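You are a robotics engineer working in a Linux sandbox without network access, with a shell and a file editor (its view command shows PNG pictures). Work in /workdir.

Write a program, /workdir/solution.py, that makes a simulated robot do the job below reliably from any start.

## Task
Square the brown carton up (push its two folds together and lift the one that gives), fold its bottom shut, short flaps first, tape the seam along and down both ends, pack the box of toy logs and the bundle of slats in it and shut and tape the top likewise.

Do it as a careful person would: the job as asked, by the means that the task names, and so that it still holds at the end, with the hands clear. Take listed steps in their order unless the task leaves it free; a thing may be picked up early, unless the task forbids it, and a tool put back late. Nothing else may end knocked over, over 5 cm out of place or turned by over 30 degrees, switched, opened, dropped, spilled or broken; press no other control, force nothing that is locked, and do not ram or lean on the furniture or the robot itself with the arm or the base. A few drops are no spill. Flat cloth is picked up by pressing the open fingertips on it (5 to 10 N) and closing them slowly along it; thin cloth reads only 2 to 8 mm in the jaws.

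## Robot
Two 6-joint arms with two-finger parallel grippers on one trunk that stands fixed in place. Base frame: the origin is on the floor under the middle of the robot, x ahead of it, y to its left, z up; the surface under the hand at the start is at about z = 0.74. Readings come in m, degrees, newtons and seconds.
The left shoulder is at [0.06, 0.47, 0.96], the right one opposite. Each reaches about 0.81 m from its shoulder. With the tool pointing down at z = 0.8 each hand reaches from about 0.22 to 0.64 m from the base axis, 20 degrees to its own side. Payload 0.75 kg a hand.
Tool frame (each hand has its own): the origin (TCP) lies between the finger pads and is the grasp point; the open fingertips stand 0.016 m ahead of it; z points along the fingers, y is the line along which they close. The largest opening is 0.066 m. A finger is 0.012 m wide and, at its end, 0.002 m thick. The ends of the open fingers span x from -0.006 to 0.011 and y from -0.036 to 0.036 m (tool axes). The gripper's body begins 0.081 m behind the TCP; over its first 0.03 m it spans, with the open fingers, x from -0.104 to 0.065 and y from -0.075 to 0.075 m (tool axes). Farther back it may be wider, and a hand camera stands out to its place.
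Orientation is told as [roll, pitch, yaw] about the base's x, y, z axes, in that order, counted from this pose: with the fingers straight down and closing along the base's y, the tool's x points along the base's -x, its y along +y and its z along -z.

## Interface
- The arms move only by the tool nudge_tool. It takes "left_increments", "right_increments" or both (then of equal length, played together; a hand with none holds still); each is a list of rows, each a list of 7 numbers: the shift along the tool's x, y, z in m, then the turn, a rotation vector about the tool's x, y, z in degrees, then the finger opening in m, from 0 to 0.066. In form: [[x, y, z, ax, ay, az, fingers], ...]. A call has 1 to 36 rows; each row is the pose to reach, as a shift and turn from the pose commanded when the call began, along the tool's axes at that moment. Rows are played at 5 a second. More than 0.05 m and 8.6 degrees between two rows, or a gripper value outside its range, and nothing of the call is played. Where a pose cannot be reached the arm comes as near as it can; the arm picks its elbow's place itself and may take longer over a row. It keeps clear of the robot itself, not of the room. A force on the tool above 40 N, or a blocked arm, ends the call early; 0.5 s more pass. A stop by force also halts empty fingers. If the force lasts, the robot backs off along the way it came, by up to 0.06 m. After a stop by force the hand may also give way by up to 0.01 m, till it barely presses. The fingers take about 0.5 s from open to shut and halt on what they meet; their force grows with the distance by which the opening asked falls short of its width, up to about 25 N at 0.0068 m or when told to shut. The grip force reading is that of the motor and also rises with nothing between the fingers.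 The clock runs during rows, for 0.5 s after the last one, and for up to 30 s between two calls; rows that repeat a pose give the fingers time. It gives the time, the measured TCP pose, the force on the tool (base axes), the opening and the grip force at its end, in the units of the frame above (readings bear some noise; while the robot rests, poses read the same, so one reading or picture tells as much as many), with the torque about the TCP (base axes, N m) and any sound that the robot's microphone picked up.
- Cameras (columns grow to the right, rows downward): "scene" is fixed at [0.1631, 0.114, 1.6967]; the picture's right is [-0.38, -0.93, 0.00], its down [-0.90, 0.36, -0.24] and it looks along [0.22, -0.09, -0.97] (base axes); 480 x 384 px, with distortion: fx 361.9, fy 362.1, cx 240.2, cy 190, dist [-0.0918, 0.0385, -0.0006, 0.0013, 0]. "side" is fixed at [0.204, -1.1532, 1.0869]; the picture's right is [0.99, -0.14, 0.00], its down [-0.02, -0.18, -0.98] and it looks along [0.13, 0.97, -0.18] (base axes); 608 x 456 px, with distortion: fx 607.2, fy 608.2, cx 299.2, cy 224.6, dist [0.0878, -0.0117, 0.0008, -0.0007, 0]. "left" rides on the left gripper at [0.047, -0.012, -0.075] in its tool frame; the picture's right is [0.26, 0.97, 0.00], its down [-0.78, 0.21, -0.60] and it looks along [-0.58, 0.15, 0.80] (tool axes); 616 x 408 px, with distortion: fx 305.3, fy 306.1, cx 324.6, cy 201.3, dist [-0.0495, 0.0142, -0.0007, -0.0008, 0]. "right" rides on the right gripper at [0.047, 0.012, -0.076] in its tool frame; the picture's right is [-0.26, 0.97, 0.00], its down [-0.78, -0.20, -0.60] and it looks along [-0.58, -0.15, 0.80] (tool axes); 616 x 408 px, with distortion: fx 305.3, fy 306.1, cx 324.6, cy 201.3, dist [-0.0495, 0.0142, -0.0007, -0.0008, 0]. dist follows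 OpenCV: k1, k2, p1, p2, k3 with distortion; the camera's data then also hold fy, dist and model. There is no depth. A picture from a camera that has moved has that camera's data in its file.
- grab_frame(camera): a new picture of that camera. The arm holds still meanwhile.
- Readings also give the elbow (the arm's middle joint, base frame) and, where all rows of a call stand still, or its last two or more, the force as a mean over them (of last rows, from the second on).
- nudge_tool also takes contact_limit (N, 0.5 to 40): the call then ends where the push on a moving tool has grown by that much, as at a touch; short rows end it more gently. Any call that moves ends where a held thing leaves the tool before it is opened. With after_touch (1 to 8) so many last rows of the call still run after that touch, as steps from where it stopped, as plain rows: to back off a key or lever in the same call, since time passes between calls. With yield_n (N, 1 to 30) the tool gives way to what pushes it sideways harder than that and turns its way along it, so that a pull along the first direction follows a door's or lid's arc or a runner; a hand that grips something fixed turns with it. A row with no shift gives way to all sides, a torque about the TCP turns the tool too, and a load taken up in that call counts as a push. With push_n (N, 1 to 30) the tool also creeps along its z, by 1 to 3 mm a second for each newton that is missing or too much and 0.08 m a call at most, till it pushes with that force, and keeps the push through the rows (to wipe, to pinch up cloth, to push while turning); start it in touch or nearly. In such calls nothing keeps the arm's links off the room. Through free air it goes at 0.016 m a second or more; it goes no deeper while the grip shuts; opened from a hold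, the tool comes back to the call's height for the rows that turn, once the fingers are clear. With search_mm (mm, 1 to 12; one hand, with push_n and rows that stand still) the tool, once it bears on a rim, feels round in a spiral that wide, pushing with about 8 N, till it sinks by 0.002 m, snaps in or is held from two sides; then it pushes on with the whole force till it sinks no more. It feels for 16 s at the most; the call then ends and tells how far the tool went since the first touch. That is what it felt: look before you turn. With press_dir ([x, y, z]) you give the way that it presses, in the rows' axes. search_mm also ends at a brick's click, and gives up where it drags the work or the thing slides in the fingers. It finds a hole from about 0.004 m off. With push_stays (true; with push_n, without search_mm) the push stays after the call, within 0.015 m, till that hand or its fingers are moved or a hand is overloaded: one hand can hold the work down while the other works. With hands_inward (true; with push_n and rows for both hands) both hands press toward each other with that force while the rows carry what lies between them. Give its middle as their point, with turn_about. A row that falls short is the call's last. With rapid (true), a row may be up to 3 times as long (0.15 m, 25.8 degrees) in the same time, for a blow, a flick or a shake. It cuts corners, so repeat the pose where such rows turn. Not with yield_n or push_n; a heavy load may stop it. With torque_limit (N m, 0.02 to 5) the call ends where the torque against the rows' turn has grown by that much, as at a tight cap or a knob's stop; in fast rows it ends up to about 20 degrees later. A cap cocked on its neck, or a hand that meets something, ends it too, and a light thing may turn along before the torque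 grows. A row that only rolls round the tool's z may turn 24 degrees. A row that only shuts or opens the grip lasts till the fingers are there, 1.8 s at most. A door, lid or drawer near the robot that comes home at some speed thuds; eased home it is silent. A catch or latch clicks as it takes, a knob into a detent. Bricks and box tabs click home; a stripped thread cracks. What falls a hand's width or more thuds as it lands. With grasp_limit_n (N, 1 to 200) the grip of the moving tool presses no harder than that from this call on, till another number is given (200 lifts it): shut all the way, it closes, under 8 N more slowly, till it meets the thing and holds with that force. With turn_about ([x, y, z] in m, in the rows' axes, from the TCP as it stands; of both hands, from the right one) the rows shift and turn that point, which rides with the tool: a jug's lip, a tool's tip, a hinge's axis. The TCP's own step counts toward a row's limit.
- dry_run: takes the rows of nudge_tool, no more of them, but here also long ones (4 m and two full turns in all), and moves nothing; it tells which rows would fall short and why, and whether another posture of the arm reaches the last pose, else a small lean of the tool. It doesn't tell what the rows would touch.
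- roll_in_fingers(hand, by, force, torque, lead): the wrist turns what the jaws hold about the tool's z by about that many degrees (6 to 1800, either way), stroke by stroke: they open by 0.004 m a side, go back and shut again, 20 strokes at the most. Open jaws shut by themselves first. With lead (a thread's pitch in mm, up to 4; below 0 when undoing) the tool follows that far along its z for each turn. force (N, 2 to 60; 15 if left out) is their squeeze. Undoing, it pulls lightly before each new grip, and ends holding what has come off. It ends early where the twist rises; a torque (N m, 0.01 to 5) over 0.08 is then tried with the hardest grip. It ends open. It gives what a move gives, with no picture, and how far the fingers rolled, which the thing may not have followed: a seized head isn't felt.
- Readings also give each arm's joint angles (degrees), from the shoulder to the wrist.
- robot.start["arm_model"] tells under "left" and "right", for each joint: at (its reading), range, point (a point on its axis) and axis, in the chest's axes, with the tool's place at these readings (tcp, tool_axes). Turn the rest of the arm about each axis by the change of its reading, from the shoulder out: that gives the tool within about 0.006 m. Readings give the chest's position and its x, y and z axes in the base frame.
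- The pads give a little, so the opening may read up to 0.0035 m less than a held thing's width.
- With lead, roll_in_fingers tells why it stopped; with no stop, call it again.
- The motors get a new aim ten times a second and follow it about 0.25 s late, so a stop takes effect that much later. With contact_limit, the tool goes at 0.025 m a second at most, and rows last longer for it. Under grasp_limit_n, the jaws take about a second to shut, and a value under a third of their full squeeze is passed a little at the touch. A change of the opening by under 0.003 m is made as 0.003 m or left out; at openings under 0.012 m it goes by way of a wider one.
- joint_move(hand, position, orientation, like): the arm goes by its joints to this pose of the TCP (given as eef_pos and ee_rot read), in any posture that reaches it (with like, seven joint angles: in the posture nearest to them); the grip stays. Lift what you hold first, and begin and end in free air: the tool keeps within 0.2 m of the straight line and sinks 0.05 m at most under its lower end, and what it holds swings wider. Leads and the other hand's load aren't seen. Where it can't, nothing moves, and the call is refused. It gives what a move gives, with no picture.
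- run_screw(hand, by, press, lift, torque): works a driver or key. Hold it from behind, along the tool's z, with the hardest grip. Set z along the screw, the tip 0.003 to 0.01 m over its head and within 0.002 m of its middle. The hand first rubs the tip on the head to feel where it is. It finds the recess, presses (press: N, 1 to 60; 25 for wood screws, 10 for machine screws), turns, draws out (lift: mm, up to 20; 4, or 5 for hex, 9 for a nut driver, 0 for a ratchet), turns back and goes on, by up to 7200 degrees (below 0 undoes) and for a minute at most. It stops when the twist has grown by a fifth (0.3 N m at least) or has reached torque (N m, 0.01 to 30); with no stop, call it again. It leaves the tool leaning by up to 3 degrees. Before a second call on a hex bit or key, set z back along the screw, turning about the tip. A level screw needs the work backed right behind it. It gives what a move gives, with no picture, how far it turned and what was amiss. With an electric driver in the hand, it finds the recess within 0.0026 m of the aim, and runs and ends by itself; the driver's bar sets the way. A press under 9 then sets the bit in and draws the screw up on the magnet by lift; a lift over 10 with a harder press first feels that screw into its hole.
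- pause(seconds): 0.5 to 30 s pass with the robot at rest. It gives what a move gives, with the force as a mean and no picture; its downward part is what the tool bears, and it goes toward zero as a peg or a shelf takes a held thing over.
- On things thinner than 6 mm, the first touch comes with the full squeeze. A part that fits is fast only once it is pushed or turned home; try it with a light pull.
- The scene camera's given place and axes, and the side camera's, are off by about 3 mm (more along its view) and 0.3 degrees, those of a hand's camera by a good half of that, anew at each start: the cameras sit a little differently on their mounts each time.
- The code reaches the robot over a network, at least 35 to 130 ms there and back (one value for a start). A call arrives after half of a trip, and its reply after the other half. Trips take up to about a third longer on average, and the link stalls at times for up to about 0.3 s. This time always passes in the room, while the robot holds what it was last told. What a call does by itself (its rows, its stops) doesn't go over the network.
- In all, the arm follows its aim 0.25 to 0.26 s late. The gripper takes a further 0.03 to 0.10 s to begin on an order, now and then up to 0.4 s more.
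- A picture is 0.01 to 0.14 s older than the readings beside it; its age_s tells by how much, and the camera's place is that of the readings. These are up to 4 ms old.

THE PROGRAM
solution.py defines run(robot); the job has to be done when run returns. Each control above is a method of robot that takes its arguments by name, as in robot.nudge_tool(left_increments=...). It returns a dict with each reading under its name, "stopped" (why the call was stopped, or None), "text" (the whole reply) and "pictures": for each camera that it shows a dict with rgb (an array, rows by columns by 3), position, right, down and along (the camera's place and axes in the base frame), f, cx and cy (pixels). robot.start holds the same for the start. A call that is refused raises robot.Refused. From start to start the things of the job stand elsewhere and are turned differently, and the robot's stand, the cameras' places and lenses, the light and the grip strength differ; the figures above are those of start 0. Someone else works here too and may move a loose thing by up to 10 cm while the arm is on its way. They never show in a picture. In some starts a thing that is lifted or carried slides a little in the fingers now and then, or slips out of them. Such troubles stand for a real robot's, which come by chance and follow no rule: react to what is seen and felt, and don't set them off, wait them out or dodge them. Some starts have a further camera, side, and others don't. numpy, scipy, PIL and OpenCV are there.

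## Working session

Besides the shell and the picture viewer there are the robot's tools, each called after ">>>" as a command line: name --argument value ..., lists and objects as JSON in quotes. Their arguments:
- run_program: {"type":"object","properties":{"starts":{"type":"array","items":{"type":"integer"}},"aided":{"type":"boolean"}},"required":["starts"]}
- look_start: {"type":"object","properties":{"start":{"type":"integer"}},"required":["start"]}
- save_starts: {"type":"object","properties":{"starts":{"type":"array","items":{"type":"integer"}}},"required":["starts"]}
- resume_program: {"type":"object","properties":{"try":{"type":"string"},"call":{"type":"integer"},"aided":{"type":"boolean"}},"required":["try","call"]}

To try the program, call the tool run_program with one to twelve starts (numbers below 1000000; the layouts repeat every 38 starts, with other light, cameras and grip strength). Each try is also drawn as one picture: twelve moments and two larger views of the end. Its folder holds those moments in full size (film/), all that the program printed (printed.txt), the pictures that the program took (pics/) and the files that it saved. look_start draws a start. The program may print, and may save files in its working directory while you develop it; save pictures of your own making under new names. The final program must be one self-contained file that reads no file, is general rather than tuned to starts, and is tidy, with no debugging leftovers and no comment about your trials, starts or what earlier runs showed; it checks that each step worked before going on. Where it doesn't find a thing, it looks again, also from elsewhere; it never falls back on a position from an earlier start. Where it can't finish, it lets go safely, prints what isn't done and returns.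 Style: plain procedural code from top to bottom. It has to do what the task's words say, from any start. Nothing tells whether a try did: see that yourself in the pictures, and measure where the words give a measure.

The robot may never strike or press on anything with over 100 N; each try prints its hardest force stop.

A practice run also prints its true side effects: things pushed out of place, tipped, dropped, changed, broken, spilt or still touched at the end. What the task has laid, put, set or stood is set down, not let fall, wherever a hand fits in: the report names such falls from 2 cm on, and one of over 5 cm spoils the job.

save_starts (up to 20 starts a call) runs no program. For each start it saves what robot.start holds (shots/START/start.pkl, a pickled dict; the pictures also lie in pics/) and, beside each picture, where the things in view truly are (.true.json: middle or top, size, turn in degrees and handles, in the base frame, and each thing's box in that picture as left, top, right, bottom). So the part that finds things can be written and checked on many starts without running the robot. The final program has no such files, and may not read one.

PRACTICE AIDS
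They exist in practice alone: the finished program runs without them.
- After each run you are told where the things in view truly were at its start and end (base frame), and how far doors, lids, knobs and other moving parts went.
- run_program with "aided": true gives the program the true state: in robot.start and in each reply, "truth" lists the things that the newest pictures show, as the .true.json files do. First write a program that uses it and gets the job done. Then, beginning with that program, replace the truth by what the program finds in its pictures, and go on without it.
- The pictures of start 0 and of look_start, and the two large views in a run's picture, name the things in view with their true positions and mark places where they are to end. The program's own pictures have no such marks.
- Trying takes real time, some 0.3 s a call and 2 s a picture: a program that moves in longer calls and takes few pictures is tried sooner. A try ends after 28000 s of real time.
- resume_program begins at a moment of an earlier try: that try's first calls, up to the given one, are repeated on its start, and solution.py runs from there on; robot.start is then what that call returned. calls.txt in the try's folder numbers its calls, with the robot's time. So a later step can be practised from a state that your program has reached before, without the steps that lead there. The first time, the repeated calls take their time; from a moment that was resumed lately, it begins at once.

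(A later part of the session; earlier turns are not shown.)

```bash
cd /workdir && cat src/see.py src/find.py
```

```text
LEAFLET_GUESS = np.array([0.68, -0.08, 0.87])
LEAFLET_AXES = np.array([-Y, unit([0.6, 0, 1]), unit([-1, 0, 0.6])]).T
LEAFLET_VIEWS = ((-25, -25, 148, 76, 83, -26), (50, -30, 150, -100, 30, 15), (39, 7, 150, -18, -52, 71),
                 (46, 11, 61, -8, 82, 15))
LOOKOUTS = ({"left": (np.array([0.36, 0.27, 1.18]), aim(-85, 87), OPEN), "right": (np.array([0.46, -0.39, 1.15]), aim(105, 82), OPEN)},
            {"left": (np.array([0.42, 0.40, 1.12]), aim(-75, 84), OPEN), "right": (np.array([0.38, -0.55, 1.12]), aim(85, 88), OPEN)},
            {"left": (np.array([0.3, 0.14, 1.15]), aim(-25, 85), OPEN), "right": (np.array([0.28, -0.28, 1.18]), aim(10, 88), OPEN)})
ERROR_SPREAD = np.array(([1, 0.25, 0.3, 3, 1, 1.7] + [0.0017] * 3 + [0.17] * 3) * 2
                        + [0.003, 0.003, 0.005] + [0.3] * 3 + [0.1, 0.3, 0.3])


def arm_corners(h):
    """Points round the hand and round the forearm."""
    limbs = links(h, S["joints"][h] + S["offset"][h])[1]
    ends = shoulder(h) + np.cumsum([UPPER_ARM * limbs[0], FOREARM * limbs[1]], axis=0)
    return hand_points([S["at"][h]]), (ends[:, None] + 0.06 * np.vstack([np.eye(3), -np.eye(3)])).reshape(-1, 3)


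def look(camera):
    """A new picture, freed of distortion, with the readings that its camera's place depends on."""
    picture = S["robot"].grab_frame(camera=camera)["pictures"][camera]
    lens = np.array([[picture["f"], 0, picture["cx"]], [0, picture["fy"], picture["cy"]], [0, 0, 1]])
    view = dict(camera=camera, lens=lens, rgb=cv2.undistort(picture["rgb"], lens, np.array(picture["dist"], float)),
                told=(np.array(picture["position"]), np.array([picture[k] for k in ("right", "down", "along")]).T),
                arm=(S["read"].get(camera), S["joints"].get(camera)),
                robot=[corners for h in HANDS if h != camera for corners in arm_corners(h)])
    view["place"] = camera_place(view, S["offset"].get(camera), S["mount"][camera])
    return view


def camera_place(view, offset, mount):
    position, axes = view["told"]
    if view["camera"] in HANDS:
        read, joints = view["arm"]
        tool = true_pose(view["camera"], read, joints, offset)
        error = tool[1] @ read[1].T
        position, axes = tool[0] + error @ (position - read[0]), error @ axes
    return position + axes @ mount[:3], axes @ Rot.from_rotvec(mount[3:], degrees=True).as_matrix()


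def project(view, points):
    d = (points - view["place"][0]) @ view["place"][1]
    return d[..., :2] / np.maximum(d[..., 2:], 0.005) * np.diag(view["lens"])[:2] + view["lens"][:2, 2]


def rectify(view, image, points):
    """What a picture shows at a grid of points."""
    return cv2.remap(image, project(view, points).astype(np.float32), None, cv2.INTER_LINEAR)


def leaflet_features(view):
    """Features of the print, found in a frontal view: their rays in the camera's axes, and their descriptors."""
    def on_leaflet(cells):
        return LEAFLET_GUESS + (cells - [400, 300]) * [0.001, -0.001] @ LEAFLET_AXES[:, :2].T
    grey = cv2.cvtColor(view["rgb"], cv2.COLOR_RGB2GRAY)
    frontal = rectify(view, grey, on_leaflet(np.dstack(np.meshgrid(np.arange(800), np.arange(600)))))
    keys, descriptors = cv2.SIFT_create(contrastThreshold=0.03).detectAndCompute(frontal, None)
    cells = np.array([key.pt for key in keys]).reshape(-1, 2)
    rays = (on_leaflet(cells) - view["place"][0]) @ view["place"][1]
    return cells, rays / rays[:, 2:], descriptors


def shared_features(a, b):
    """The rays of the features that two views have in common, or None."""
    if min(len(a[0]), len(b[0])) < 20:
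        return None
    pairs = np.array([(m.queryIdx, m.trainIdx) for m, n in cv2.BFMatcher().knnMatch(a[2], b[2], k=2)
                      if m.distance < 0.75 * n.distance])
    if len(pairs) < 20:
        return None
    good = cv2.findHomography(a[0][pairs[:, 0]], b[0][pairs[:, 1]], cv2.RANSAC, 2.0)[1].ravel() > 0
    return (a[1][pairs[good, 0]], b[1][pairs[good, 1]]) if good.sum() >= 20 else None


def fit_errors(views):
    """Finds the joints' offsets and the cameras' mounting errors that make all views of the leaflet agree."""
    features = [leaflet_features(view) for view in views]
    shared = {(i, j): shared_features(features[i], features[j]) for i in range(len(views)) for j in range(i)}
    shared = {pair: rays for pair, rays in shared.items() if rays}
    if not shared:
        return False

    def unpack(x):
        e = x * ERROR_SPREAD
        normal = unit(LEAFLET_AXES @ [e[31], e[32], 1])
        return (dict(left=e[:6], right=e[12:18]), dict(left=e[6:12], right=e[18:24], scene=e[24:30]),
                (normal, normal @ LEAFLET_GUESS + e[30]))

    def misfits(x):
        offset, mount, (normal, distance) = unpack(x)
        places = [camera_place(view, offset.get(view["camera"]), mount[view["camera"]]) for view in views]
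        out = []
        for pair, rays in shared.items():
            spots, blur = [], 0
            for k, ray in zip(pair, rays):
                ray = ray @ places[k][1].T
                depth = ((distance - normal @ places[k][0]) / (ray @ normal))[:, None]
                spots.append(places[k][0] + depth * ray)
                blur = blur + (depth / views[k]["lens"][0, 0]) ** 2
            out.append(((spots[0] - spots[1]) @ LEAFLET_AXES[:, :2] / np.sqrt(blur)).ravel())
        return np.concatenate(out)

    x = np.zeros(len(ERROR_SPREAD))
    for tolerance in (100, 30, 10, 3, 1, 0.5, 0.5, 0.5):
        misfit = misfits(x)
        slopes = np.array([misfits(x + step) - misfit for step in np.eye(len(x)) * 1e-4]).T / 1e-4
        weighted = slopes.T / (1 + (misfit / tolerance) ** 2) / (4 * tolerance) ** 2
        x -= np.linalg.solve(weighted @ slopes + np.eye(len(x)), weighted @ misfit + x)
    offset, S["mount"], (normal, distance) = unpack(x)
    S["_cal"] = (np.median(np.abs(misfit)), {k: len(r[0]) for k, r in shared.items()}, x)
    for h in HANDS:
        set_offsets(h, offset[h])
    spots = []
    for (k, _), (rays, _) in shared.items():
        position, axes = camera_place(views[k], offset.get(views[k]["camera"]), S["mount"][views[k]["camera"]])
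        rays = rays @ axes.T
        spots += list(position + rays * ((distance - normal @ position) / (rays @ normal))[:, None])
    across = unit(np.cross(UP, normal))
    axes = np.array([across, np.cross(normal, across), normal]).T
    middle = axes @ np.percentile(spots @ axes, [0.5, 99.5], axis=0).mean(axis=0)
    S["things"]["leaflet"] = (middle - 0.05 * normal, axes, np.array([0.44, 0.33, 0.1]))
    used = [views[k]["camera"] for k in set(np.ravel(list(shared)))]
    return min(map(used.count, HANDS)) >= 3 and np.median(np.abs(misfit)) < 0.6


def calibrate():
    """Looks at the leaflet from several postures to learn how far the readings are off."""
    views = []
    for h in HANDS:
        move(**{h: (np.array([0.36, -0.42 * SIDE[h], 1.12]), aim(0, 80))}, step=0.04, swing=8)
    for nod in (0, 6):
        views.append(look("scene"))
        for h in HANDS:
            for q in LEAFLET_VIEWS:
                if swing_to(h, np.add(q, [0, 0, 0, 0, nod, 0.0])):
                    views.append(look(h))
            jump(h, LOOKOUTS[0][h])
        if fit_errors(views):
            return
    raise Unfinished("the cameras don't show the leaflet well enough to calibrate the arms")


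def survey(lookout=LOOKOUTS[0]):
    """Pictures from all cameras, with the hands clear of the work."""
    for h in HANDS:
        if gap(S["cmd"][h], lookout[h])[0] > 0.002:
            jump(h, lookout[h])
        if gap(S["cmd"][h], S["at"][h])[0] > 0.007:
            swing_to(h, S["goal"][h])
    S["views"] = S["views"] or [look(camera) for camera in CAMERAS]
    return S["views"]


TABLE = 0.74
TABLE_CELLS = np.dstack([*np.meshgrid(np.linspace(0.15, 0.8, 131), np.linspace(-0.62, 0.38, 201), indexing="ij"),
                         np.full((131, 201), TABLE)])
MATERIALS = ("card", "red", "green")
LOGS, SLATS, GUN = "box of toy logs", "bundle of slats", "tape gun"
SIZES = {LOGS: (0.125, 0.052, 0.042), SLATS: (0.15, 0.032, 0.03)}
INVERTED, UPRIGHT = 162, 92
FLAP_ANGLES = ((0, 0, 0), (-16, -16, 0), (0, 0, 55), (50, 50, 87), (90, 90, 90))
Carton = namedtuple("Carton", "point heading wall flaps parts")


def ramp(x, low, high):
    return np.clip((x - low) / (high - low), 0, 1)


def tints(rgb):
    """How warm, how green and how bright each pixel is."""
    smooth = cv2.GaussianBlur(rgb.astype(np.float32), (0, 0), 0.6)
    r, g, b = np.moveaxis(np.log(smooth + 4), -1, 0)
    return r - b, g - (r + b) / 2, smooth.max(axis=-1)


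def note_casts(views):
    """Learns from the blue table how each camera tinges its pictures."""
    for view in views:
        warm, green, bright = (rectify(view, image, TABLE_CELLS[34:80, 20:160]) for image in tints(view["rgb"]))
        plain = (bright > 0.35 * np.percentile(bright, 95)) & (np.abs(green) < 0.12)
        plain &= warm < np.percentile(warm[plain], 20) + 0.1
        S["cast"][view["camera"]] = np.median(warm[plain]), np.median(green[plain])


def materials(view):
    """How much each pixel looks like the table and like each of the materials, from 0 to 1."""
    if "materials" not in view:
        warm, green, bright = tints(view["rgb"])
        warm, green = warm - S["cast"][view["camera"]][0], green - S["cast"][view["camera"]][1]
        view["materials"] = dict(table=ramp(warm, 0.28, 0.1) * ramp(np.abs(green), 0.16, 0.08) * ramp(bright, 25, 45),
                                 card=ramp(warm, 0.4, 0.62) * ramp(green, -0.1, -0.02) * ramp(bright, 18, 30),
                                 red=ramp(warm, 0.35, 0.6) * ramp(green, -0.06, -0.16) * ramp(bright, 14, 24),
                                 green=ramp(warm, 0.6, 0.4) * ramp(green, 0.12, 0.24) * ramp(bright, 14, 24))
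        for corners in view["robot"]:
            cv2.fillConvexPoly(view["materials"]["table"], cv2.convexHull(project(view, corners).astype(np.int32)), 0)
    return view["materials"]


def evidence(view, material):
    """How much each pixel speaks for (up to 1) or against (down to -1) a part of that material covering it."""
    shares = materials(view)
    others = sum(shares[name] for name in MATERIALS if name != material)
    return 1.15 * shares[material] - 0.85 * shares["table"] - 0.35 * np.minimum(others, 1) - 0.15


def block(xs, ys, zs):
    return np.array([(x, y, z) for x in xs for y in ys for z in zs]) / 1000


def drum(x, y, radius, zs):
    return np.array([(x, y, z) + radius * level(angle) for angle in range(0, 360, 18) for z in zs]) / 1000


def placed(parts, point, axes):
    return [(material, point + corners @ axes.T) for material, corners in parts]


def on_table(parts, x, y, heading):
    return placed(parts, np.array([x, y, TABLE]), turn(UP, heading))


# A thing is a list of convex parts (material, corners), given in its own axes.
GUN_PARTS = [("red", block((-61, 66), (-12, 10), (-17, 17))), ("card", drum(132, 24, 55, (-24, 24))),
             ("red", drum(132, 24, 37, (23, 25))),
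             ("card", np.array([(x, y, z) for x, y in ((180, 51), (240, -29)) for z in (-24, 24)]) / 1000)]
PARTS = {LOGS: [("green", block((-62.5, 62.5), (-26, 26), (0, 42)))],
         SLATS: [(material, block(xs, (-16, 16), (0, 30)))
                 for material, xs in (("red", (-75, -25)), ("card", (-25, 25)), ("red", (25, 75)))],
         GUN: placed(GUN_PARTS, UP * 0.029, np.eye(3))}


def tube_parts(wall):
    """The carton on its side, its short walls risen to that angle."""
    cos, sin, _ = level(wall)
    half, lean, height = 105 + 3 * sin, 140 * cos, 8 + 138 * sin
    ring = [(half, 2), (half - lean, height), (-half - lean, height), (-half, 2)]
    return [("card", np.array([(x, y, z) for x, z in (ring[k - 1], ring[k]) for y in (-115.5, 115.5)]) / 1000)
            for k in range(4)]


def carton_parts(top, wall, front, back, ends):
    """The carton on end, its walls that high, its upper flaps turned in by these angles."""
    short = 73 * level(wall)
    ring = [108 * X + short, -108 * X + short, -108 * X - short, 108 * X - short]
    parts = [np.array(ring) + 4 * UP] if top == UPRIGHT else []
    for a, b, angle in zip(ring, ring[1:] + ring[:1], (front, ends, back, ends)):
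        flap = 71 * (level(angle)[0] * UP + level(angle)[1] * unit(np.cross(UP, b - a)))
        parts += [np.array([a, b, a + top * UP, b + top * UP]), np.array([a, b, a + flap, b + flap]) + top * UP]
    return [("card", corners / 1000) for corners in parts]


def silhouette(view, parts):
    """The materials that the parts would show, numbered from 1, in a window of the picture; and that window."""
    pixels = [project(view, corners) for _, corners in parts]
    size = np.array(view["rgb"].shape[1::-1])
    low = np.clip(np.concatenate(pixels).min(axis=0) - 12, 0, size - 1).astype(int)
    high = np.clip(np.concatenate(pixels).max(axis=0) + 12, low + 1, size).astype(int)
    picture = np.zeros((high - low)[::-1], np.uint8)
    for k in np.argsort([-np.linalg.norm(corners.mean(axis=0) - view["place"][0]) for _, corners in parts]):
        hull = cv2.convexHull(((pixels[k] - low) * 16).astype(np.int32))
        cv2.fillConvexPoly(picture, hull, 1 + MATERIALS.index(parts[k][0]), shift=4)
    return picture, np.s_[low[1]:high[1], low[0]:high[0]]


def search(views, parts, headings):
    """The few places on the table (x, y, heading) where all of the parts get most votes."""
    rng, planes, probes, best = np.random.default_rng(0), {}, [], []
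    for material, corners in parts:
        points = rng.dirichlet(np.full(len(corners), 2 / len(corners)), 60 // len(parts)) @ corners
        probes.append([(point[:2], (material, round(point[2] / 0.02) * 0.02)) for point in points])
    for material, z in {key for part in probes for _, key in part}:
        planes[material, z] = sum(rectify(view, evidence(view, material), TABLE_CELLS + UP * z) for view in views)
    for heading in headings:
        to_cells = turn(UP, heading)[:2, :2] / 0.005
        votes = [np.mean([np.roll(planes[key], -np.round(to_cells @ xy).astype(int), (0, 1)) for xy, key in part], axis=0)
                 for part in probes]
        votes = np.mean(votes, axis=0) + np.min(votes, axis=0)
        best.append((votes.max(), *TABLE_CELLS.reshape(-1, 3)[votes.argmax(), :2], heading))
    return [row[1:] for row in sorted(best, reverse=True)[:5]]


def fit(views, build, starts, steps, spread):
    """The values for which the parts that build makes of them match the pictures best, sought from the best starts."""
    used = {material for material, _ in build(*starts[0])}
    maps = [{material: evidence(view, material) for material in used} for view in views]

    def cost(x, start):
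        parts, total = build(*(start + x * steps)), 0
        for view, votes in zip(views, maps):
            picture, window = silhouette(view, parts)
            total += sum(votes[material][window][picture == 1 + MATERIALS.index(material)].sum() for material in used)
        return 20 * np.sum((x * steps / spread) ** 2) - total
    results, steps = [], np.array(steps, float)
    for start in sorted(np.array(starts, float), key=lambda start: cost(0, start))[:3]:
        x = np.zeros(len(start))
        for size in (1, -0.4):
            simplex = x + np.vstack([0 * x, size * np.eye(len(x))])
            x = minimize(cost, x, (start,), "Nelder-Mead", options=dict(initial_simplex=simplex, xatol=0.04, fatol=20)).x
        results.append((cost(x, start), start + x * steps))
    return min(results, key=lambda result: result[0])[1]


def borne_out(views, parts):
    """Whether one camera at least shows the parts in their colours, with no bare table on them and no more of them beside."""
    rows = []
    for view in views:
        picture, window = silhouette(view, parts)
        shares = {name: share[window] for name, share in materials(view).items()}
        own = sum(shares[material] * (picture == 1 + k) for k, material in enumerate(MATERIALS))
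        rim = (cv2.dilate(picture, np.ones((15, 15))) > 0) & (cv2.dilate(picture, np.ones((7, 7))) == 0)
        rows.append([(picture > 0).sum(), own.sum(), shares["table"][picture > 0].sum(),
                     rim.sum(), shares[parts[0][0]][rim].sum()])
    area, own, bare, rim, beside = np.transpose(rows)
    S["_agree"] = np.array(rows)
    return np.any(own > 0.62 * area + 20) and bare.sum() < 0.1 * area.sum() and beside.sum() < 0.2 * rim.sum()


def locate(views, parts, headings, *guesses):
    """Where on the table (x, y, heading) a thing of known shape is most likely to be."""
    starts = [*guesses, *search(views, parts, headings)]
    return fit(views, lambda *place: on_table(parts, *place), starts, [0.008, 0.008, 5], np.inf)


def find_thing(views, name):
    """The middle of one of the goods or of the gun's handle and its heading, or None."""
    x, y, heading = locate(views, PARTS[name], range(-90, 270 if name == GUN else 90, 10))
    if borne_out(views, on_table(PARTS[name], x, y, heading)):
        return np.array([x, y, TABLE + (0.029 if name == GUN else SIZES[name][2] / 2)]), heading


def find_carton(views, top=None):
    """The carton as it lies on its side or, given the height of its walls, as it stands; or None."""
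    def parts(*form):
        return carton_parts(top, *form) if top else tube_parts(*form)

    def build(x, y, heading, *form):
        return on_table(parts(*form), x, y, heading)
    forms = [(88, *angles) for angles in FLAP_ANGLES] if top else [(2,), (30,), (60,), (85,)]
    steps, spread = ([0.01, 0.01, 5, 6, 8, 8, 8], [1, 1, 360, 6, 4, 4, 4]) if top else ([0.01, 0.01, 5, 8], [1, 1, 360, 20])
    headings = range(40, 220 if top else 141, 10)
    values = fit(views, build, [(*place, *form) for form in forms for place in search(views, parts(*form), headings)], steps, spread)
    if top:
        values = fit(views, build, [(*values[:3], *form) for form in forms], steps, spread)
    if borne_out(views, build(*values)):
        return Carton(np.array([*values[:2], TABLE]), values[2], values[3], values[4:], parts(*values[3:]))


def seek(what, find, *args):
    """Looks for a thing from the usual posture and, if need be, from others."""
    for lookout in LOOKOUTS:
        found = find(survey(lookout), *args)
        if found is not None:
            return found
    raise Unfinished(f"the {what} isn't to be seen as it should be")


def seek_carton(top=None):
    S["carton"] = seek("carton", find_carton, top)
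    return S["carton"]


def note_thing(name, found):
    """Keeps the place of a thing and boxes round it, for the hands to stay clear of."""
    point, axes = found[0], turn(UP, found[1])
    if name == GUN:
        S["gun_place"] = found
        S["things"]["gun handle"] = (point + axes @ [0.094, -0.01, -0.005], axes, np.array([0.307, 0.07, 0.048]))
        S["things"]["tape roll"] = (point + axes @ [0.128, 0.025, 0], axes, np.array([0.09, 0.106, 0.058]))
    else:
        S["things"][name] = (point, axes, np.array(SIZES[name]))
    return found


def table_front(views):
    """Where the table begins, ahead of the robot."""
    blue = np.median([rectify(view, materials(view)["table"], TABLE_CELLS[:50, 20:160]) for view in views], axis=0).mean(axis=1)
    rise = np.convolve(np.pad(blue, 4, "edge"), np.repeat([1, 0, -1], [4, 1, 4]), "valid")
    return TABLE_CELLS[rise.argmax(), 0, 0]


def seen_inside(views, box, name):
    """Whether the colour of one of the goods shows through the mouth of the carton."""
    material, areas = PARTS[name][0][0], []
    mouth = on_table([(material, block((-92, 92), (-58, 58), (UPRIGHT + 60,)))], *box[0][:2], box[1])
    for view in views:
        picture, window = silhouette(view, mouth)
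        pixel = np.linalg.norm(view["place"][0] - box[0] - UP * 0.05) / view["lens"][0, 0]
        areas.append(materials(view)[material][window][picture > 0].sum() * pixel ** 2)
    S["_agree"] = np.array(areas)
    return max(areas) > 0.025 ** 2
```

```bash
cd /workdir && cat src/dev.py; cat exp/m0.py; cat exp/n4.py; cat tools/build.py; cat tools/walls.py; cat tools/sum.py
```

```text
import json as _js, pickle as _pk, base64 as _b64, copy as _copy, traceback as _tb, time as _time
np.set_printoptions(precision=4, suppress=True, linewidth=200)
_LOG = []
_OUT = open('log.txt', 'w')
def print(*a, end='\n'):
    if isinstance(S.get('robot'), _Proxy): S['robot']._flush()
    _w(*a)
def _w(*a):
    _OUT.write(' '.join(map(str, a)) + '\n'); _OUT.flush()
say = print
TRUTH = {}
def mm(v): return np.round(np.asarray(v) * 1000).astype(int)
class _Proxy:
    def __init__(s, robot, n0):
        s._r = robot; s._n = n0; s.start = robot.start; s.Refused = robot.Refused; s._pend = None; s._last = None
        s._truth(robot.start)
    def _truth(s, r):
        if 'truth' in r:
            TRUTH['_new'] = sorted(set([t['name'] for t in r['truth']] + (TRUTH.get('_new', []) if s._last == 'grab_frame' else [])))
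            for t in r['truth']: TRUTH[t['name']] = t
    def _snap(s):
        if _LOG: _LOG[-1]['S'] = _copy.deepcopy({k: (None if k == 'views' else v) for k, v in S.items() if k != 'robot' and not k.startswith('_')}); _LOG[-1]['S'].pop('carton', 0)
    def _flush(s):
        if s._pend is None: return
        n, name, kw, r = s._pend; s._pend = None
        o = f"#{n} t{r['time_s']:.0f}"
        for h in HANDS:
            if h + '_increments' in kw or kw.get('hand') == h or name == 'pause':
                p = S['at'][h][0]
                o += f" | {h[0]} {mm(p)} e{mm(p-S['cmd'][h][0])} a{gap(S['at'][h],S['cmd'][h])[1]:.1f} F{np.round(r[h+'_ft_force']).astype(int)} w{r[h+'_gripper_width']*1000:.1f}"
        known = ('time_s', 'left_', 'right_', 'chest', 'left joints', 'right joints', 'stops so far')
        ex = [l for l in r['text'].split('\n') if not l.startswith(known)]
        _w(o.replace('  ', ' ').replace('[ ', '['), *ex)
    def __getattr__(s, name):
        def f(**kw):
            s._snap(); s._flush()
            s._n += 1
            try: r = getattr(s._r, name)(**kw)
            except s.Refused as e:
                _w(f'#{s._n} REFUSED {name} {e}'); raise
            s._truth(r); s._last = name
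            for c, pc in r.get('pictures', {}).items():
                cv2.imwrite(f'p{s._n:04d}_{c}.png', pc['rgb'][..., ::-1], [cv2.IMWRITE_PNG_COMPRESSION, 1])
                _js.dump({k: (np.asarray(v).tolist()) for k, v in pc.items() if k != 'rgb'}, open(f'p{s._n:04d}_{c}.json', 'w'))
            _LOG.append(dict(n=s._n, name=name, kw=kw, reply={k: v for k, v in r.items() if k not in ('pictures',)}))
            if 'time_s' in r: s._pend = (s._n, name, kw, r)
            return r
        return f
_run = run
def experiment(robot): _run(robot)
def run(robot):
    px = _Proxy(robot, _RESUME[0] if _RESUME else 0)
    try:
        if _RESUME:
            S.update(_pk.loads(_b64.b64decode(_RESUME[1]))); S['robot'] = px
        experiment(px)
    except Exception:
        px._flush(); _w(_tb.format_exc())
    finally:
        px._snap(); px._flush()
        _pk.dump(_LOG, open('log.pkl', 'wb'))
def ang():
    o=''
    for n in sorted(TRUTH['_new'],key=lambda n:n.split()[-2:][::-1]):
        if n.endswith('flap') or n.endswith('left wall'): o+=' '+''.join(w[0] for w in n.split()[2:4])+'=%.0f'%TRUTH[n]['now']
    return o
def tr(tag=''):
    if not TRUTH: return say(tag)
    o=tag+ang()
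    for k,v in ((' lt=-0',''),(' rt=-0',''),(' lt=0',''),(' rt=0',''),(' ft=0',''),(' bt=0',''),(' ft=-0',''),(' bt=-0',''),(' lb=90',''),(' rb=90',''),(' fb=90',''),(' bb=90','')): o=o.replace(k,v)
    c=true_carton()
    if c: o+=f" | C{mm(c[0])} y{c[1]:.0f}"
    say(o+others())
def true_carton():
    N=TRUTH.get('_new',[]); g=lambda n,k='centre':np.array(TRUTH[n][k],float)
    if 'brown carton' in N and 'brown carton back wall' in N:
        c=(g('brown carton')+g('brown carton back wall'))/2
        ax=[g(n,'axis') for n in N if n.endswith('flap') and ('front' in n or 'back' in n)]
        if ax: return c,heading_of(ax[0])%180
    if 'brown carton left wall' in N and 'brown carton right wall' in N:
        a,b=g('brown carton left wall'),g('brown carton right wall'); return (a+b)/2,heading_of(a-b)%180
_WAS={}
def others():
    o=''
    for n in ('box of toy logs','bundle of slats','red tape gun','carton leaflet'):
        if n in TRUTH:
            t=TRUTH[n]; v=np.array([*mm(t['centre']),t['yaw'],t['tilt']]).astype(int)
            if n not in _WAS or np.abs(v-_WAS[n]).max()>3: o+=f' {n.split()[-1]}{v}'; _WAS[n]=v
    return o
def _ag():
    A=S.get('_agree'); return ' '.join('%d/%d/%d'%(100*r[1]/max(r[0],1),100*r[2]/max(r[0],1),100*r[4]/max(r[3],1)) for r in A)
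_look=look
def look(camera):
    v=_look(camera); v['n']=S['robot']._n; return v
def _pics(views): return 'pics %d-%d'%(views[0]['n'],views[-1]['n'])
_find_carton=find_carton
def find_carton(views,top=None):
    t0=_time.process_time(); c=_find_carton(views,top); o=f"  FIND carton{top or 0} {_pics(views)} [{_ag()}] {_time.process_time()-t0:.1f}s -> "
    if c is None: o+='None'
    else:
        o+=f"{mm(c[0][:2])} y{c[1]:.0f} w{c.wall:.0f} f{np.round(c.flaps).astype(int)}"
        if TRUTH:
            t=true_carton() if top else (np.array(TRUTH['brown carton']['centre']),TRUTH['brown carton']['yaw'])
            if t: o+=f" err{mm(c[0]-t[0])[:2]} {wrap(c[1]-t[1],180):.1f}"
    tr(o+' ||'); return c
_find_thing=find_thing
def find_thing(views,name):
    c=_find_thing(views,name); o=f"  FIND {name.split()[-1]} {_pics(views)} [{_ag()}] -> "
    if c is None: o+='None'
    else:
        o+=f"{mm(c[0][:2])} y{c[1]:.0f}"
        t=TRUTH.get('red tape gun' if name==GUN else name)
        if t: o+=f" err{mm(c[0]-(t['handles'][0] if name==GUN else t['centre']))[:2]} {wrap(c[1]-t['yaw'],180):.1f}"
    say(o+others()); return c
_seen_inside=seen_inside
def seen_inside(views,box,name):
    r=_seen_inside(views,box,name); say(f"  INSIDE {name.split()[-1]} {_pics(views)} {np.round(np.sqrt(S['_agree'])*1000)} {r}"); return r
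_note_grip=note_grip
def note_grip():
    _note_grip(); g,Rg=S['gun']; E=Rot.from_matrix(Rg@GUN_HANGING[1].T).as_rotvec(degrees=True); o=f"  GRIP pic {S['robot']._n} {mm(g)} {np.round(E,1)}"
    if 'red tape gun' in TRUTH.get('_new',[]):
        t=TRUTH['red tape gun']; p,Rt=S['at']['right']; R=Rt@Rg.T; hp=np.array(t['handles'][0])
        d=R.T@(np.array(t['centre'])-hp); pry=heading_of(d)-10.8; piv=np.degrees(np.arctan2(d[2],d[0])); G=R@turn(UP,pry)@turn(Y,-piv)
        o+=f" true: pry {pry:.1f} piv {piv:.1f} roller err {mm(R.T@(p+R@(ROLLER-g)-hp-G@ROLLER))}"
    tr(o)
_get_bearings=get_bearings
def _logged(f):
    def g(*a):
        say('==',f.__name__,*[x for x in a if isinstance(x,(int,str))]); r=f(*a)
        if f is _get_bearings: say('cal %.2f'%S['_cal'][0],len(S['_cal'][1]),'work',mm(S['work'][0]),*(np.round(S['offset'][h],1) for h in HANDS))
        return r
    return g
STEPS=tuple((w,_logged(f),*a) for w,f,*a in STEPS)
def _sub(name):
    f=globals()[name]
    def g(*a,**k):
        say('--',name); return f(*a,**k)
    globals()[name]=g
for _n in 'drag_flat open_tube carry slide fold_short_flaps fold_long_flaps hold_flaps take_gun tape_seam lay_gun_down drag_goods let_go'.split(): _sub(_n)
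CLOSEUPS=False
_roll_tape=roll_tape
def roll_tape(lid,*rows,**k):
    r=_roll_tape(lid,*rows,**k); R=S['at']['right'][1]@S['gun'][1].T; p=S['at']['right'][0]+R@(ROLLER-S['gun'][0])-lid[0]
    say('>>',rows[-1],'|',S['heard'],'| read',mm([p@level(lid[1]),p@level(lid[1]-90),p[2]])); return r
_lay=lay_gun_down
def lay_gun_down():
    _lay()
    if CLOSEUPS: closeups()
def closeups():
    top=UPRIGHT if S['turned'] else INVERTED
    box=find_carton(survey(),top)
    if box is None: return
    lid=raised(box,TABLE+top/1000)
    for h in HANDS:
        for row in ((215,0,10,66,62),(200,0,10,66,72),(190,0,20,66,80),(180,0,20,66,86)):
            p=from_end(h,lid,*row); path=[shifted(p,UP*0.08),p]
            if reaches(h,path,2) and clearance(hand_points(path),'carton')>-0.03:
                try:
                    jump(h,*path); move(**{h:p}); look(h); say(f"  CLOSEUP {top} {h} {S['robot']._n}"); move(**{h:path[0]})
                except Unfinished as e: say('closeup',e)
                break
def roller(lid,cam='scene'):
    """true roller position in the lid's axes"""
    cam and look(cam); t=TRUTH['red tape gun']; hp=np.array(t['handles'][0]); R=S['at']['right'][1]@S['gun'][1].T
    d=R.T@(np.array(t['centre'])-hp); pry=heading_of(d)-10.8; piv=np.degrees(np.arctan2(d[2],d[0]))
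    G=R@turn(UP,pry)@turn(Y,-piv); c,yaw=lid; f=lambda p:mm([(p-c)@level(yaw),(p-c)@level(yaw-90),(p-c)[2]])
    lean=np.degrees(np.arctan2(-G[:,0]@level(yaw),-G[2,0]))
    return f"pic {S['robot']._n} roller {f(hp+G@ROLLER)} read {f(S['at']['right'][0]+R@(ROLLER-S['gun'][0]))} lean {lean:.0f} pry {pry:.0f} piv {piv:.0f}"
def true_lid(top):
    c=true_carton(); return (np.array([c[0][0],c[0][1],TABLE+top/1000+0.002]),c[1]) if c else None
def stepper(lid,top):
    def go(*rows,pic=True,step=0.005):
        S['heard']=''; move(right=[gun_pose(lid,*r) for r in rows],step=step,swing=3); h=S['heard']; o=''
        if pic:
            look('scene'); t=true_lid(top); o=roller(t or lid,None)+(' L%s'%mm((t[0]-lid[0])@turn(UP,lid[1]))[:2] if t else '')
        say('>>',rows[-1],'|',h,'|',o); return h
    return go
CLOSEUPS=True
def spin_true():
    N=TRUTH['_new']; g=lambda n:np.array(TRUTH['brown carton'+n]['centre'])
    for a,b in ((' front top flap',''),(' back top flap',' back wall'),(' left top flap',' left wall'),(' right top flap',' right wall'),('',' front bottom flap')):
        if 'brown carton'+a in N and 'brown carton'+b in N and a:
            v=unit(g(a)-g(b)); return np.degrees(np.arctan2(v@level(125-90),-v[2]))
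def experiment(robot):
    box=(np.array([0.352,-0.145,TABLE]),131.)
    start, goal = raised(box, TABLE + 0.111), raised(S["packing"], TABLE + 0.054)
    paths=carrying_paths(start, goal, (182, -2), (-40, 40), TABLE + 0.195, -6)
    for k in range(3,16):
        both(lambda h: paths[h][k], step=0.012, swing=5)
        look('scene'); look('left')
        if k in (3,6,8,10,12): look('side')
        tr(f'k{k} want {184*(k-3)/12:.0f} true {spin_true()}')
import sys,pickle,base64,glob,os
# build.py exp.py [try call]
src=''.join(open(f).read() for f in open('src/parts').read().split())
res='None'
if len(sys.argv)>2:
    d=glob.glob(f'runs/{int(sys.argv[2]):03d}_*')[0] if sys.argv[2].isdigit() else 'runs/'+sys.argv[2]
    L=pickle.load(open(d+'/log.pkl','rb'))
    n=int(sys.argv[3]) if len(sys.argv)>3 else L[-1]['n']
    e=[x for x in L if x['n']==n][0]
    res=repr((n,base64.b64encode(pickle.dumps(e['S'])).decode()))
    open('.resume','w').write(os.path.basename(d)[:3])
    print('resume',os.path.basename(d),n)
open('solution.py','w').write(src+f'_RESUME={res}\n'+open('src/dev.py').read()+open(sys.argv[1]).read())
compile(open('solution.py').read(),'solution.py','exec')
"""walls.py RUN [starts]: rectified end walls + lid from the dev close-ups"""
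import sys; sys.path.insert(0,'/workdir/tools')
from data import *
def strip(d,n,h,top,box,k=2.0):
    V,T=case(d,n,n); v=V[0]; lid=raised(box,TABLE+top/1000); s=-SIDE[h]
    xs=np.arange(-80,80,1/k); ds=np.arange(-45,100,1/k)
    P=np.array([[spot(lid,s*(110+min(dd,0)),x,3-max(dd,0)) for x in (xs[0],xs[-1])] for dd in ds])
    P=P[:,:1]+(P[:,1:]-P[:,:1])*np.linspace(0,1,len(xs))[None,:,None]
    im=cv2.remap(v['rgb'],project(v,P).astype(np.float32),None,cv2.INTER_CUBIC).astype(float)
    w=im[int(55*k):]; im[int(47*k):]*=150/max(np.median(w[:,int(30*k):int(130*k),0]),20)
    im=np.clip(im,0,255).astype(np.uint8)
    for dd in range(0,100,10): cv2.line(im,(0,int((45+dd)*k)),(6+6*(dd%50==0),int((45+dd)*k)),(0,255,255),1)
    return im
if __name__=='__main__':
    ims=[]; want=sys.argv[2:]
    ds=[d for d in sorted(glob.glob(f'/workdir/runs/{int(sys.argv[1]):03d}_*'),key=lambda d:int(d.split('start')[1])) if not want or d.split('start')[1] in want]
    for d in ds:
        box=None
        for l in open(d+'/log.txt'):
            m=re.search(r'FIND carton\d+ .*-> \[ *(-?\d+) +(-?\d+)\] y(\d+)',l)
            if m: box=(np.array([int(m[1])/1000,int(m[2])/1000,TABLE]),int(m[3]))
            m=re.search(r'CLOSEUP (\d+) (\w+) (\d+)',l)
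            if m:
                im=strip(os.path.basename(d),int(m[3]),m[2],int(m[1]),box,2 if len(ds)<4 else 1.15)
                cv2.putText(im,f"{d.split('start')[1]} {m[1]}{m[2][0]}",(14,im.shape[0]-5),0,0.5,(255,255,255),1); ims.append(im)
    tile(ims,4 if len(ds)<4 else 8,(ims[0].shape[1]+2,ims[0].shape[0]+2))
import sys,glob,re
for d in sorted(glob.glob(f'/workdir/runs/{int(sys.argv[1]):03d}_*'),key=lambda d:int(d.split('start')[1])):
    L=open(d+'/log.txt').read().split('\n'); st=''.join(dict(get_bearings='B',square_up='S',close_side='C',turn_over='T',splay_flaps='F',pack='P')[l.split()[1]] for l in L if l.startswith('=='))
    t=[m[1] for l in L for m in [re.match(r'#\d+ t(\d+)',l)] if m][-1]
    print(d.split('_')[-1],st,f't{t}',*[l[:22] for l in L if l.startswith('cal')][:1],' '.join(l[3:] for l in L if l.startswith(('-- drag','-- slide','-- hold'))),'DONE' if any(l.startswith('The carton') for l in L) else 'FAIL')
    step=''
    for l in L:
        if l.startswith('--') and 'let_go' not in l or l.startswith('=='): step=l
        if l.startswith(('Trouble','Not')) or 'REFUSED' in l or re.match(r'\w*Error',l): print('     ',step[3:],':',l[:170])
```

```bash
cd /workdir && python3 tools/walls.py 89 && python3 tools/sum.py 89 | cut -c1-150 | uniq -c | head -80
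```

```text
      1 start0 BSSSCCTTTTTTTT t486 cal 0.16 36 work [ 362 slide slide slide slide slide slide slide FAIL
      1       carry : Trouble: stopped in row 23 (left hand): the force on the tool passed its limit at 40 N (the readings are from after the stop); the comma
      7       carry : Trouble: the carton has been moved
      1       carry : Not done: turning it over, spreading its top flaps, packing the toy logs, packing the slats, shutting and taping its top
      1 start4 BSSSSCCTTFFPPPPPCCC t659 cal 0.14 36 work [ 362 drag_flat drag_goods slide DONE
      1       lay_gun_down : Trouble: stopped in row 7 (right hand): the held thing left the tool; the commanded pose is now the measured one
      1 start5 BSSSCCTTFFFFFFFF t561 cal 0.15 36 work [ 362 slide slide slide slide FAIL
      1       carry : Not done: spreading its top flaps, packing the toy logs, packing the slats, shutting and taping its top
      1 start7 BSSSSCCTTTFFPPPPCCCCC t925 cal 0.15 36 work [ 362 drag_flat slide slide hold_flaps hold_flaps DONE
      1       take_gun : Trouble: the right hand can't reach the tape gun's place
      1       tape_seam : #337 REFUSED joint_move it found no way there; nothing moved
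      1       tape_seam : #338 REFUSED joint_move it found no way there; nothing moved
      1       tape_seam : Trouble: the right arm finds no way to [ 0.554 -0.338  1.058]
      1 start9 BSSSSSSSSCCCCCCCC t931 cal 0.15 36 work [ 362 drag_flat drag_flat hold_flaps slide hold_flaps hold_flaps hold_flaps slide hold_flaps FAIL
      6       take_gun : Trouble: the tape gun can't be picked up
      1       take_gun : Not done: shutting and taping its bottom, turning it over, spreading its top flaps, packing the toy logs, packing the slats, shutting
      1 start10 BSSSSSSSS t238 cal 0.15 36 work [ 390 drag_flat drag_flat drag_flat FAIL
      1       square_up : Trouble: there is no room to square the carton up
      1       drag_flat : Trouble: the left hand can't reach [ 0.498 -0.071  0.876] and go on from there
      1       square_up : Trouble: there is no room to square the carton up
      1       square_up : Not done: squaring the carton up, shutting and taping its bottom, turning it over, spreading its top flaps, packing the toy logs, pa
      1 start15 BSSSSCCCCCCCC t871 cal 0.18 36 work [ 362 drag_flat slide hold_flaps hold_flaps slide hold_flaps slide hold_flaps FAIL
      3       tape_seam : Trouble: the tape hasn't taken hold
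      1       tape_seam : Trouble while letting go: stopped in row 3 (right hand): the arm was blocked; the commanded pose is now the measured one
      1       lay_gun_down : Trouble while letting go: stopped in row 8 (right hand): the force on the tool passed its limit at 40 N (the readings are from af
      1       lay_gun_down : Not done: shutting and taping its bottom, turning it over, spreading its top flaps, packing the toy logs, packing the slats, shut
      1 start18 BSSSCCTTTFFPPPPPCCCCCCCC t1116 cal 0.16 36 work [ 362 slide slide hold_flaps slide hold_flaps slide hold_flaps slide FAIL
      1       tape_seam : Trouble: the tape hasn't taken hold
      1       pack bundle of slats 50 : Trouble: stopped in row 6 (left hand): the held thing left the tool; the commanded pose is now the measured one
      1       tape_seam : Trouble: the tape hasn't taken hold
      1       lay_gun_down : Trouble: stopped in row 2 (right hand): the force on the tool passed its limit at 40 N (the readings are from after the stop); th
      1       carry : Not done: shutting and taping its top
      1 start20 BSSSSSSSS t256 cal 0.16 36 work [ 386  FAIL
      6       open_tube : Trouble: stopped in row 5 (right hand): the force on the tool passed its limit at 40 N (the readings are from after the stop); the c
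      1       open_tube : Trouble: stopped in row 5 (right hand): the force on the tool passed its limit at 45 N (the readings are from after the stop); the c
      1       open_tube : Trouble: stopped in row 5 (right hand): the force on the tool passed its limit at 42 N (the readings are from after the stop); the c
      1       open_tube : Not done: squaring the carton up, shutting and taping its bottom, turning it over, spreading its top flaps, packing the toy logs, pa
      1 start28 BSSSCCTTFFPPPPPCCC t731 cal 0.14 36 work [ 362 drag_goods slide DONE
      1 start32 BSSSCCCCCCCC t263 cal 0.14 36 work [ 395 slide slide slide slide slide slide slide FAIL
      1       fold_long_flaps : Trouble: stopped in row 5 (right hand): the force on the tool passed its limit at 42 N (the readings are from after the stop);
      1       carry : Trouble: the right hand can't reach [ 0.413 -0.308  1.006] and go on from there
      1       carry : Trouble: the right hand can't reach [ 0.414 -0.307  1.006] and go on from there
      1       carry : Trouble: the right hand can't reach [ 0.414 -0.309  1.006] and go on from there
      1       carry : Trouble: the right hand can't reach [ 0.413 -0.308  1.006] and go on from there
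      1       carry : Trouble: the right hand can't reach [ 0.414 -0.309  1.006] and go on from there
      1       carry : Trouble: the right hand can't reach [ 0.414 -0.308  1.006] and go on from there
      1       carry : Trouble: the right hand can't reach [ 0.413 -0.308  1.006] and go on from there
      1       carry : Not done: shutting and taping its bottom, turning it over, spreading its top flaps, packing the toy logs, packing the slats, shutting an
      1 start33 BSSSSSSCCTTTTFFFPPPPPCCCC t895 cal 0.14 36 work [ 362 slide slide drag_goods slide hold_flaps DONE
      1       open_tube : Trouble: stopped in row 5 (right hand): the force on the tool passed its limit at 41 N (the readings are from after the stop); the c
      1       open_tube : Trouble: stopped in row 5 (right hand): the force on the tool passed its limit at 47 N (the readings are from after the stop); the c
      1       open_tube : Trouble: stopped in row 5 (right hand): the force on the tool passed its limit at 45 N (the readings are from after the stop); the c
      1       carry : Trouble: stopped in row 24 (left hand): the force on the tool passed its limit at 40 N (the readings are from after the stop); the comma
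      1       take_gun : Trouble: the right hand can't reach the tape gun's place
```

View /workdir/v/a.png

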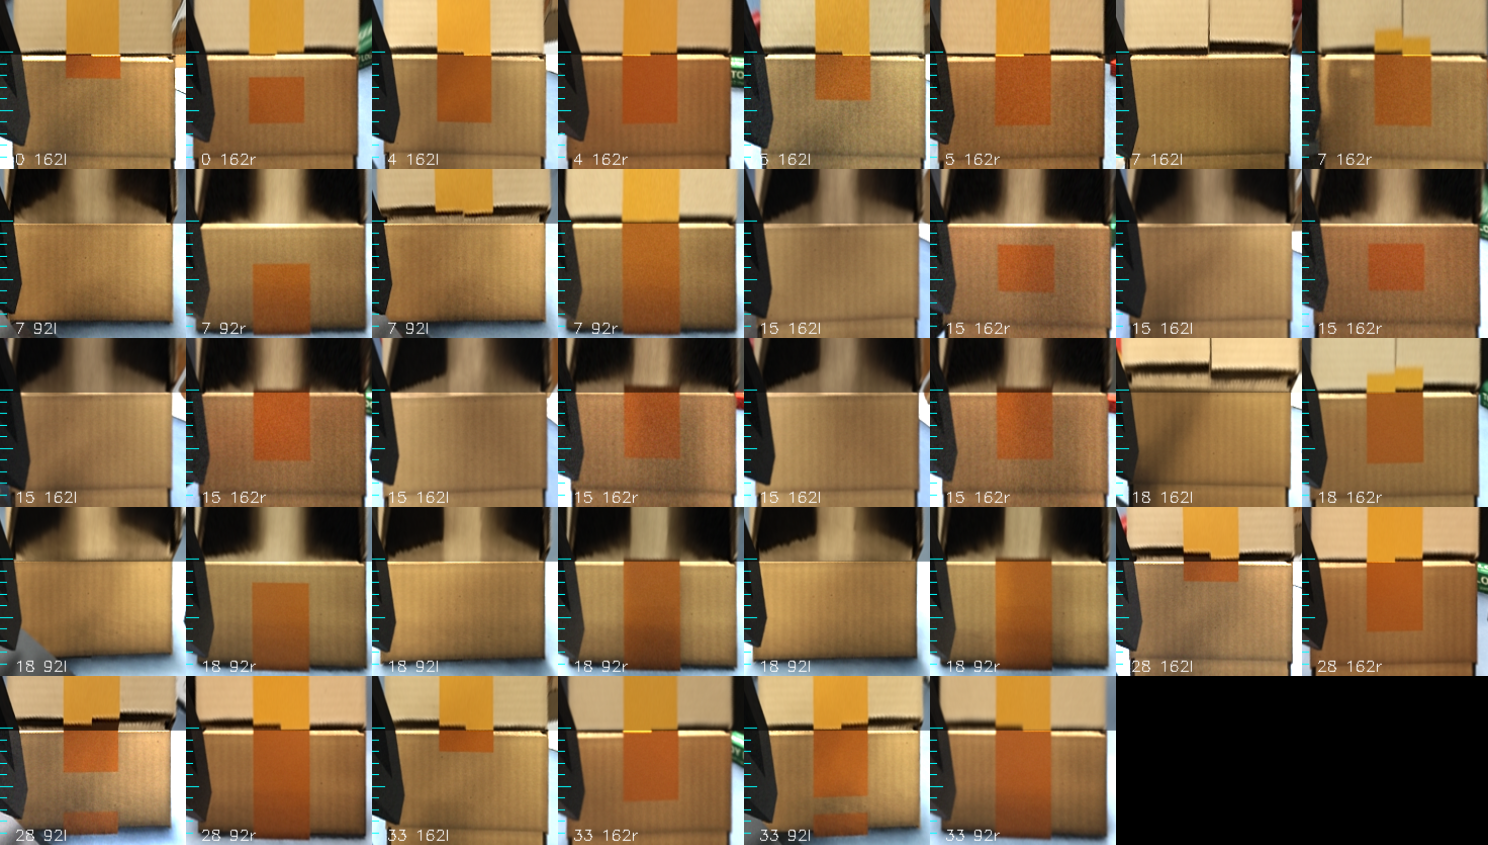

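```bash
cd /workdir && cat tools/tp.sh tools/sec.sh; sh tools/sec.sh 089_start15 'tape_seam' 1 48 200
```

```text
awk '/^#/{c=$0; sub(/.*\] e/,"e",c); sub(/ heard.*/,"",c)} /^>>/{print $0, "  ", c} !/^#|^>>|FIND/{print}' runs/$1/log.txt | cut -c1-190
# sec.sh FOLDER PATTERN N LINES : lines after the Nth match
awk -v p="$2" -v k=$3 '$0~p{n++} n>=k' runs/$1/log.txt | grep -v '^#[0-9]* t[0-9]*$' | head -$4 | sed 's/stopped in row \([0-9]*\) (\([a-z]*\) hand): the force on the tool passed its limit at \([0-9]*\) N.*/FSTOP row \1 \2 \3N/; s/head pan, tilt: [^]]*]//' | cut -c1-${5:-170}
-- tape_seam
#106 t220 | r [578 -330 1128] e[1 -1 0] a0.7 F[0 0 -1] w21.8
  GRIP pic 108 [ 37   2 -17] [0.  3.6 0.4] true: pry 0.2 piv -1.0 roller err [-2 -5  0] bt=3 ft=-1 lw=91 | C[ 362 -142  856] y135 gun[ 559 -342 1067  142   88]
#109 t224 | r [608 -351 943] e[0 -1 -1] a0.8 F[-13  2 -3] w21.8
>> (-145, -39, -56) |  | read [-146   -2  -42]
#110 t226 | r [588 -335 947] e[3 -6 2] a1.8 F[18 -6 -8] w21.9
>> (-113, -39, -56) |  | read [-121   -1  -42]
#111 t227 | r [587 -334 946] e[4 -8 2] a1.9 F[17 -6 -7] w21.8
>> (-110, -39, -56) |  | read [-120    0  -42]
#112 t228 | r [585 -335 947] e[4 -10  3] a2.3 F[17 -7 -8] w21.8
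>> (-107, -39, -56) |  | read [-120    0  -42]
#113 t228 | r [584 -333 948] e[5 -11  3] a2.6 F[17 -7 -6] w21.9
>> (-104, -39, -56) |  | read [-118    0  -43]
#114 t229 | r [581 -330 947] e[4 -9 3] a2.6 F[18 -6 -7] w22.6
>> (-101, -39, -56) |  | read [-113    0  -43]
#115 t237 | r [522 -268 1090] e[-1 1 0] a0.3 F[13 0 -2] w22.1 heard: rip
#116 t240 | r [493 -242 1092] e[3 -5 1] a1.1 F[13 1 -2] w22.1
>> (-94, 0, -10) | rip | read [-103    0    0]
#117 t244 | r [442 -194 1090] e[16 -19  1] a8.6 F[19 -5 -2] w28.6
>> (-5, -2, -10) |  | read [-57  -1  -9]
Trouble: the tape hasn't taken hold
-- let_go
#118 t245 | r [431 -198 1112] e[11 -14  9] a7.1 F[6 -5 -3] w28.9
#119 t250 | l [312 -87 1064] e[-3 -1 4] a0.4 F[-3 7 -5] w65.7
-- lay_gun_down
#120 t254 | r [379 -418 1032] e[-1 0 -1] a0.1 F[7 5 -3] w20.4 heard: snap
#121 t258 | r [381 -406 793] e[-2 0 1] a0.4 F[1 2 3] w20.4
#122 t260 | r [384 -407 756] e[1 -2 2] a0.5 F[-3 -2 7] w20.4
#123 t264 | r [381 -418 932] e[1 0 -1] a0.5 F[1 -1 -7] w65.6
#124 t267 | r [461 -389 1150] e[1 1 0] a0.4 F[-10 -1 -8] w65.6
#125 t269 | l [360 269 1179] e[0 -1 -1] a0.1 F[-9 4 -9] w65.7
  FIND carton162 pics 126-128 [96/0/0 74/0/6 90/1/0] 1.5s -> [314 -90] y118 w87 f[53 52 88] err[-4  3] -0.3 || bb=53 fb=52 lb=89 rb=89 lw=87 | C[318 -94 856] y118 gun[ 443 -397  769   -7    0]
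#129 t274 | l [214  99 1009] e[-1 -1 -1] a0.2 F[1 0 4] w65.7
#130 t275 | l [212 101 930] e[-2 1 1] a0.4 F[0 -2 4] w65.7
  CLOSEUP 162 left 131
#132 t276 | l [212 101 1009] e[-2 0 -1] a0.1 F[0 0 -6] w65.7
#133 t278 | r [414 -283 1010] e[0 -1 0] a0.5 F[1 -1 3] w65.6
#134 t279 | r [413 -280 930] e[-1 1 0] a0.4 F[2 0 2] w65.6
  CLOSEUP 162 right 135
#136 t280 | r [414 -279 1009] e[0 2 -1] a0.1 F[1 0 -5] w65.6
== close_side 162
#137 t282 | l [358 268 1179] e[-2 -2 -1] a0.1 F[-8 3 -8] w65.7
#138 t284 | r [459 -390 1151] e[-1 0 1] a0.1 F[-11 -1 -7] w65.6
  FIND carton162 pics 139-141 [95/0/0 73/0/6 90/1/0] 1.7s -> [314 -90] y118 w87 f[53 53 88] err[-4  4] -0.3 || bb=53 fb=52 lb=89 rb=89 lw=87 | C[318 -94 856] y118
-- slide
-- carry
#142 t290 | l [249  42 1000] e[4 -2 -3] a0.6 F[5 -8 -1] w65.7
#143 t291 | l [248  42 1000] e[2 -1 -3] a0.4 F[5 -7 -1] w0.0
```

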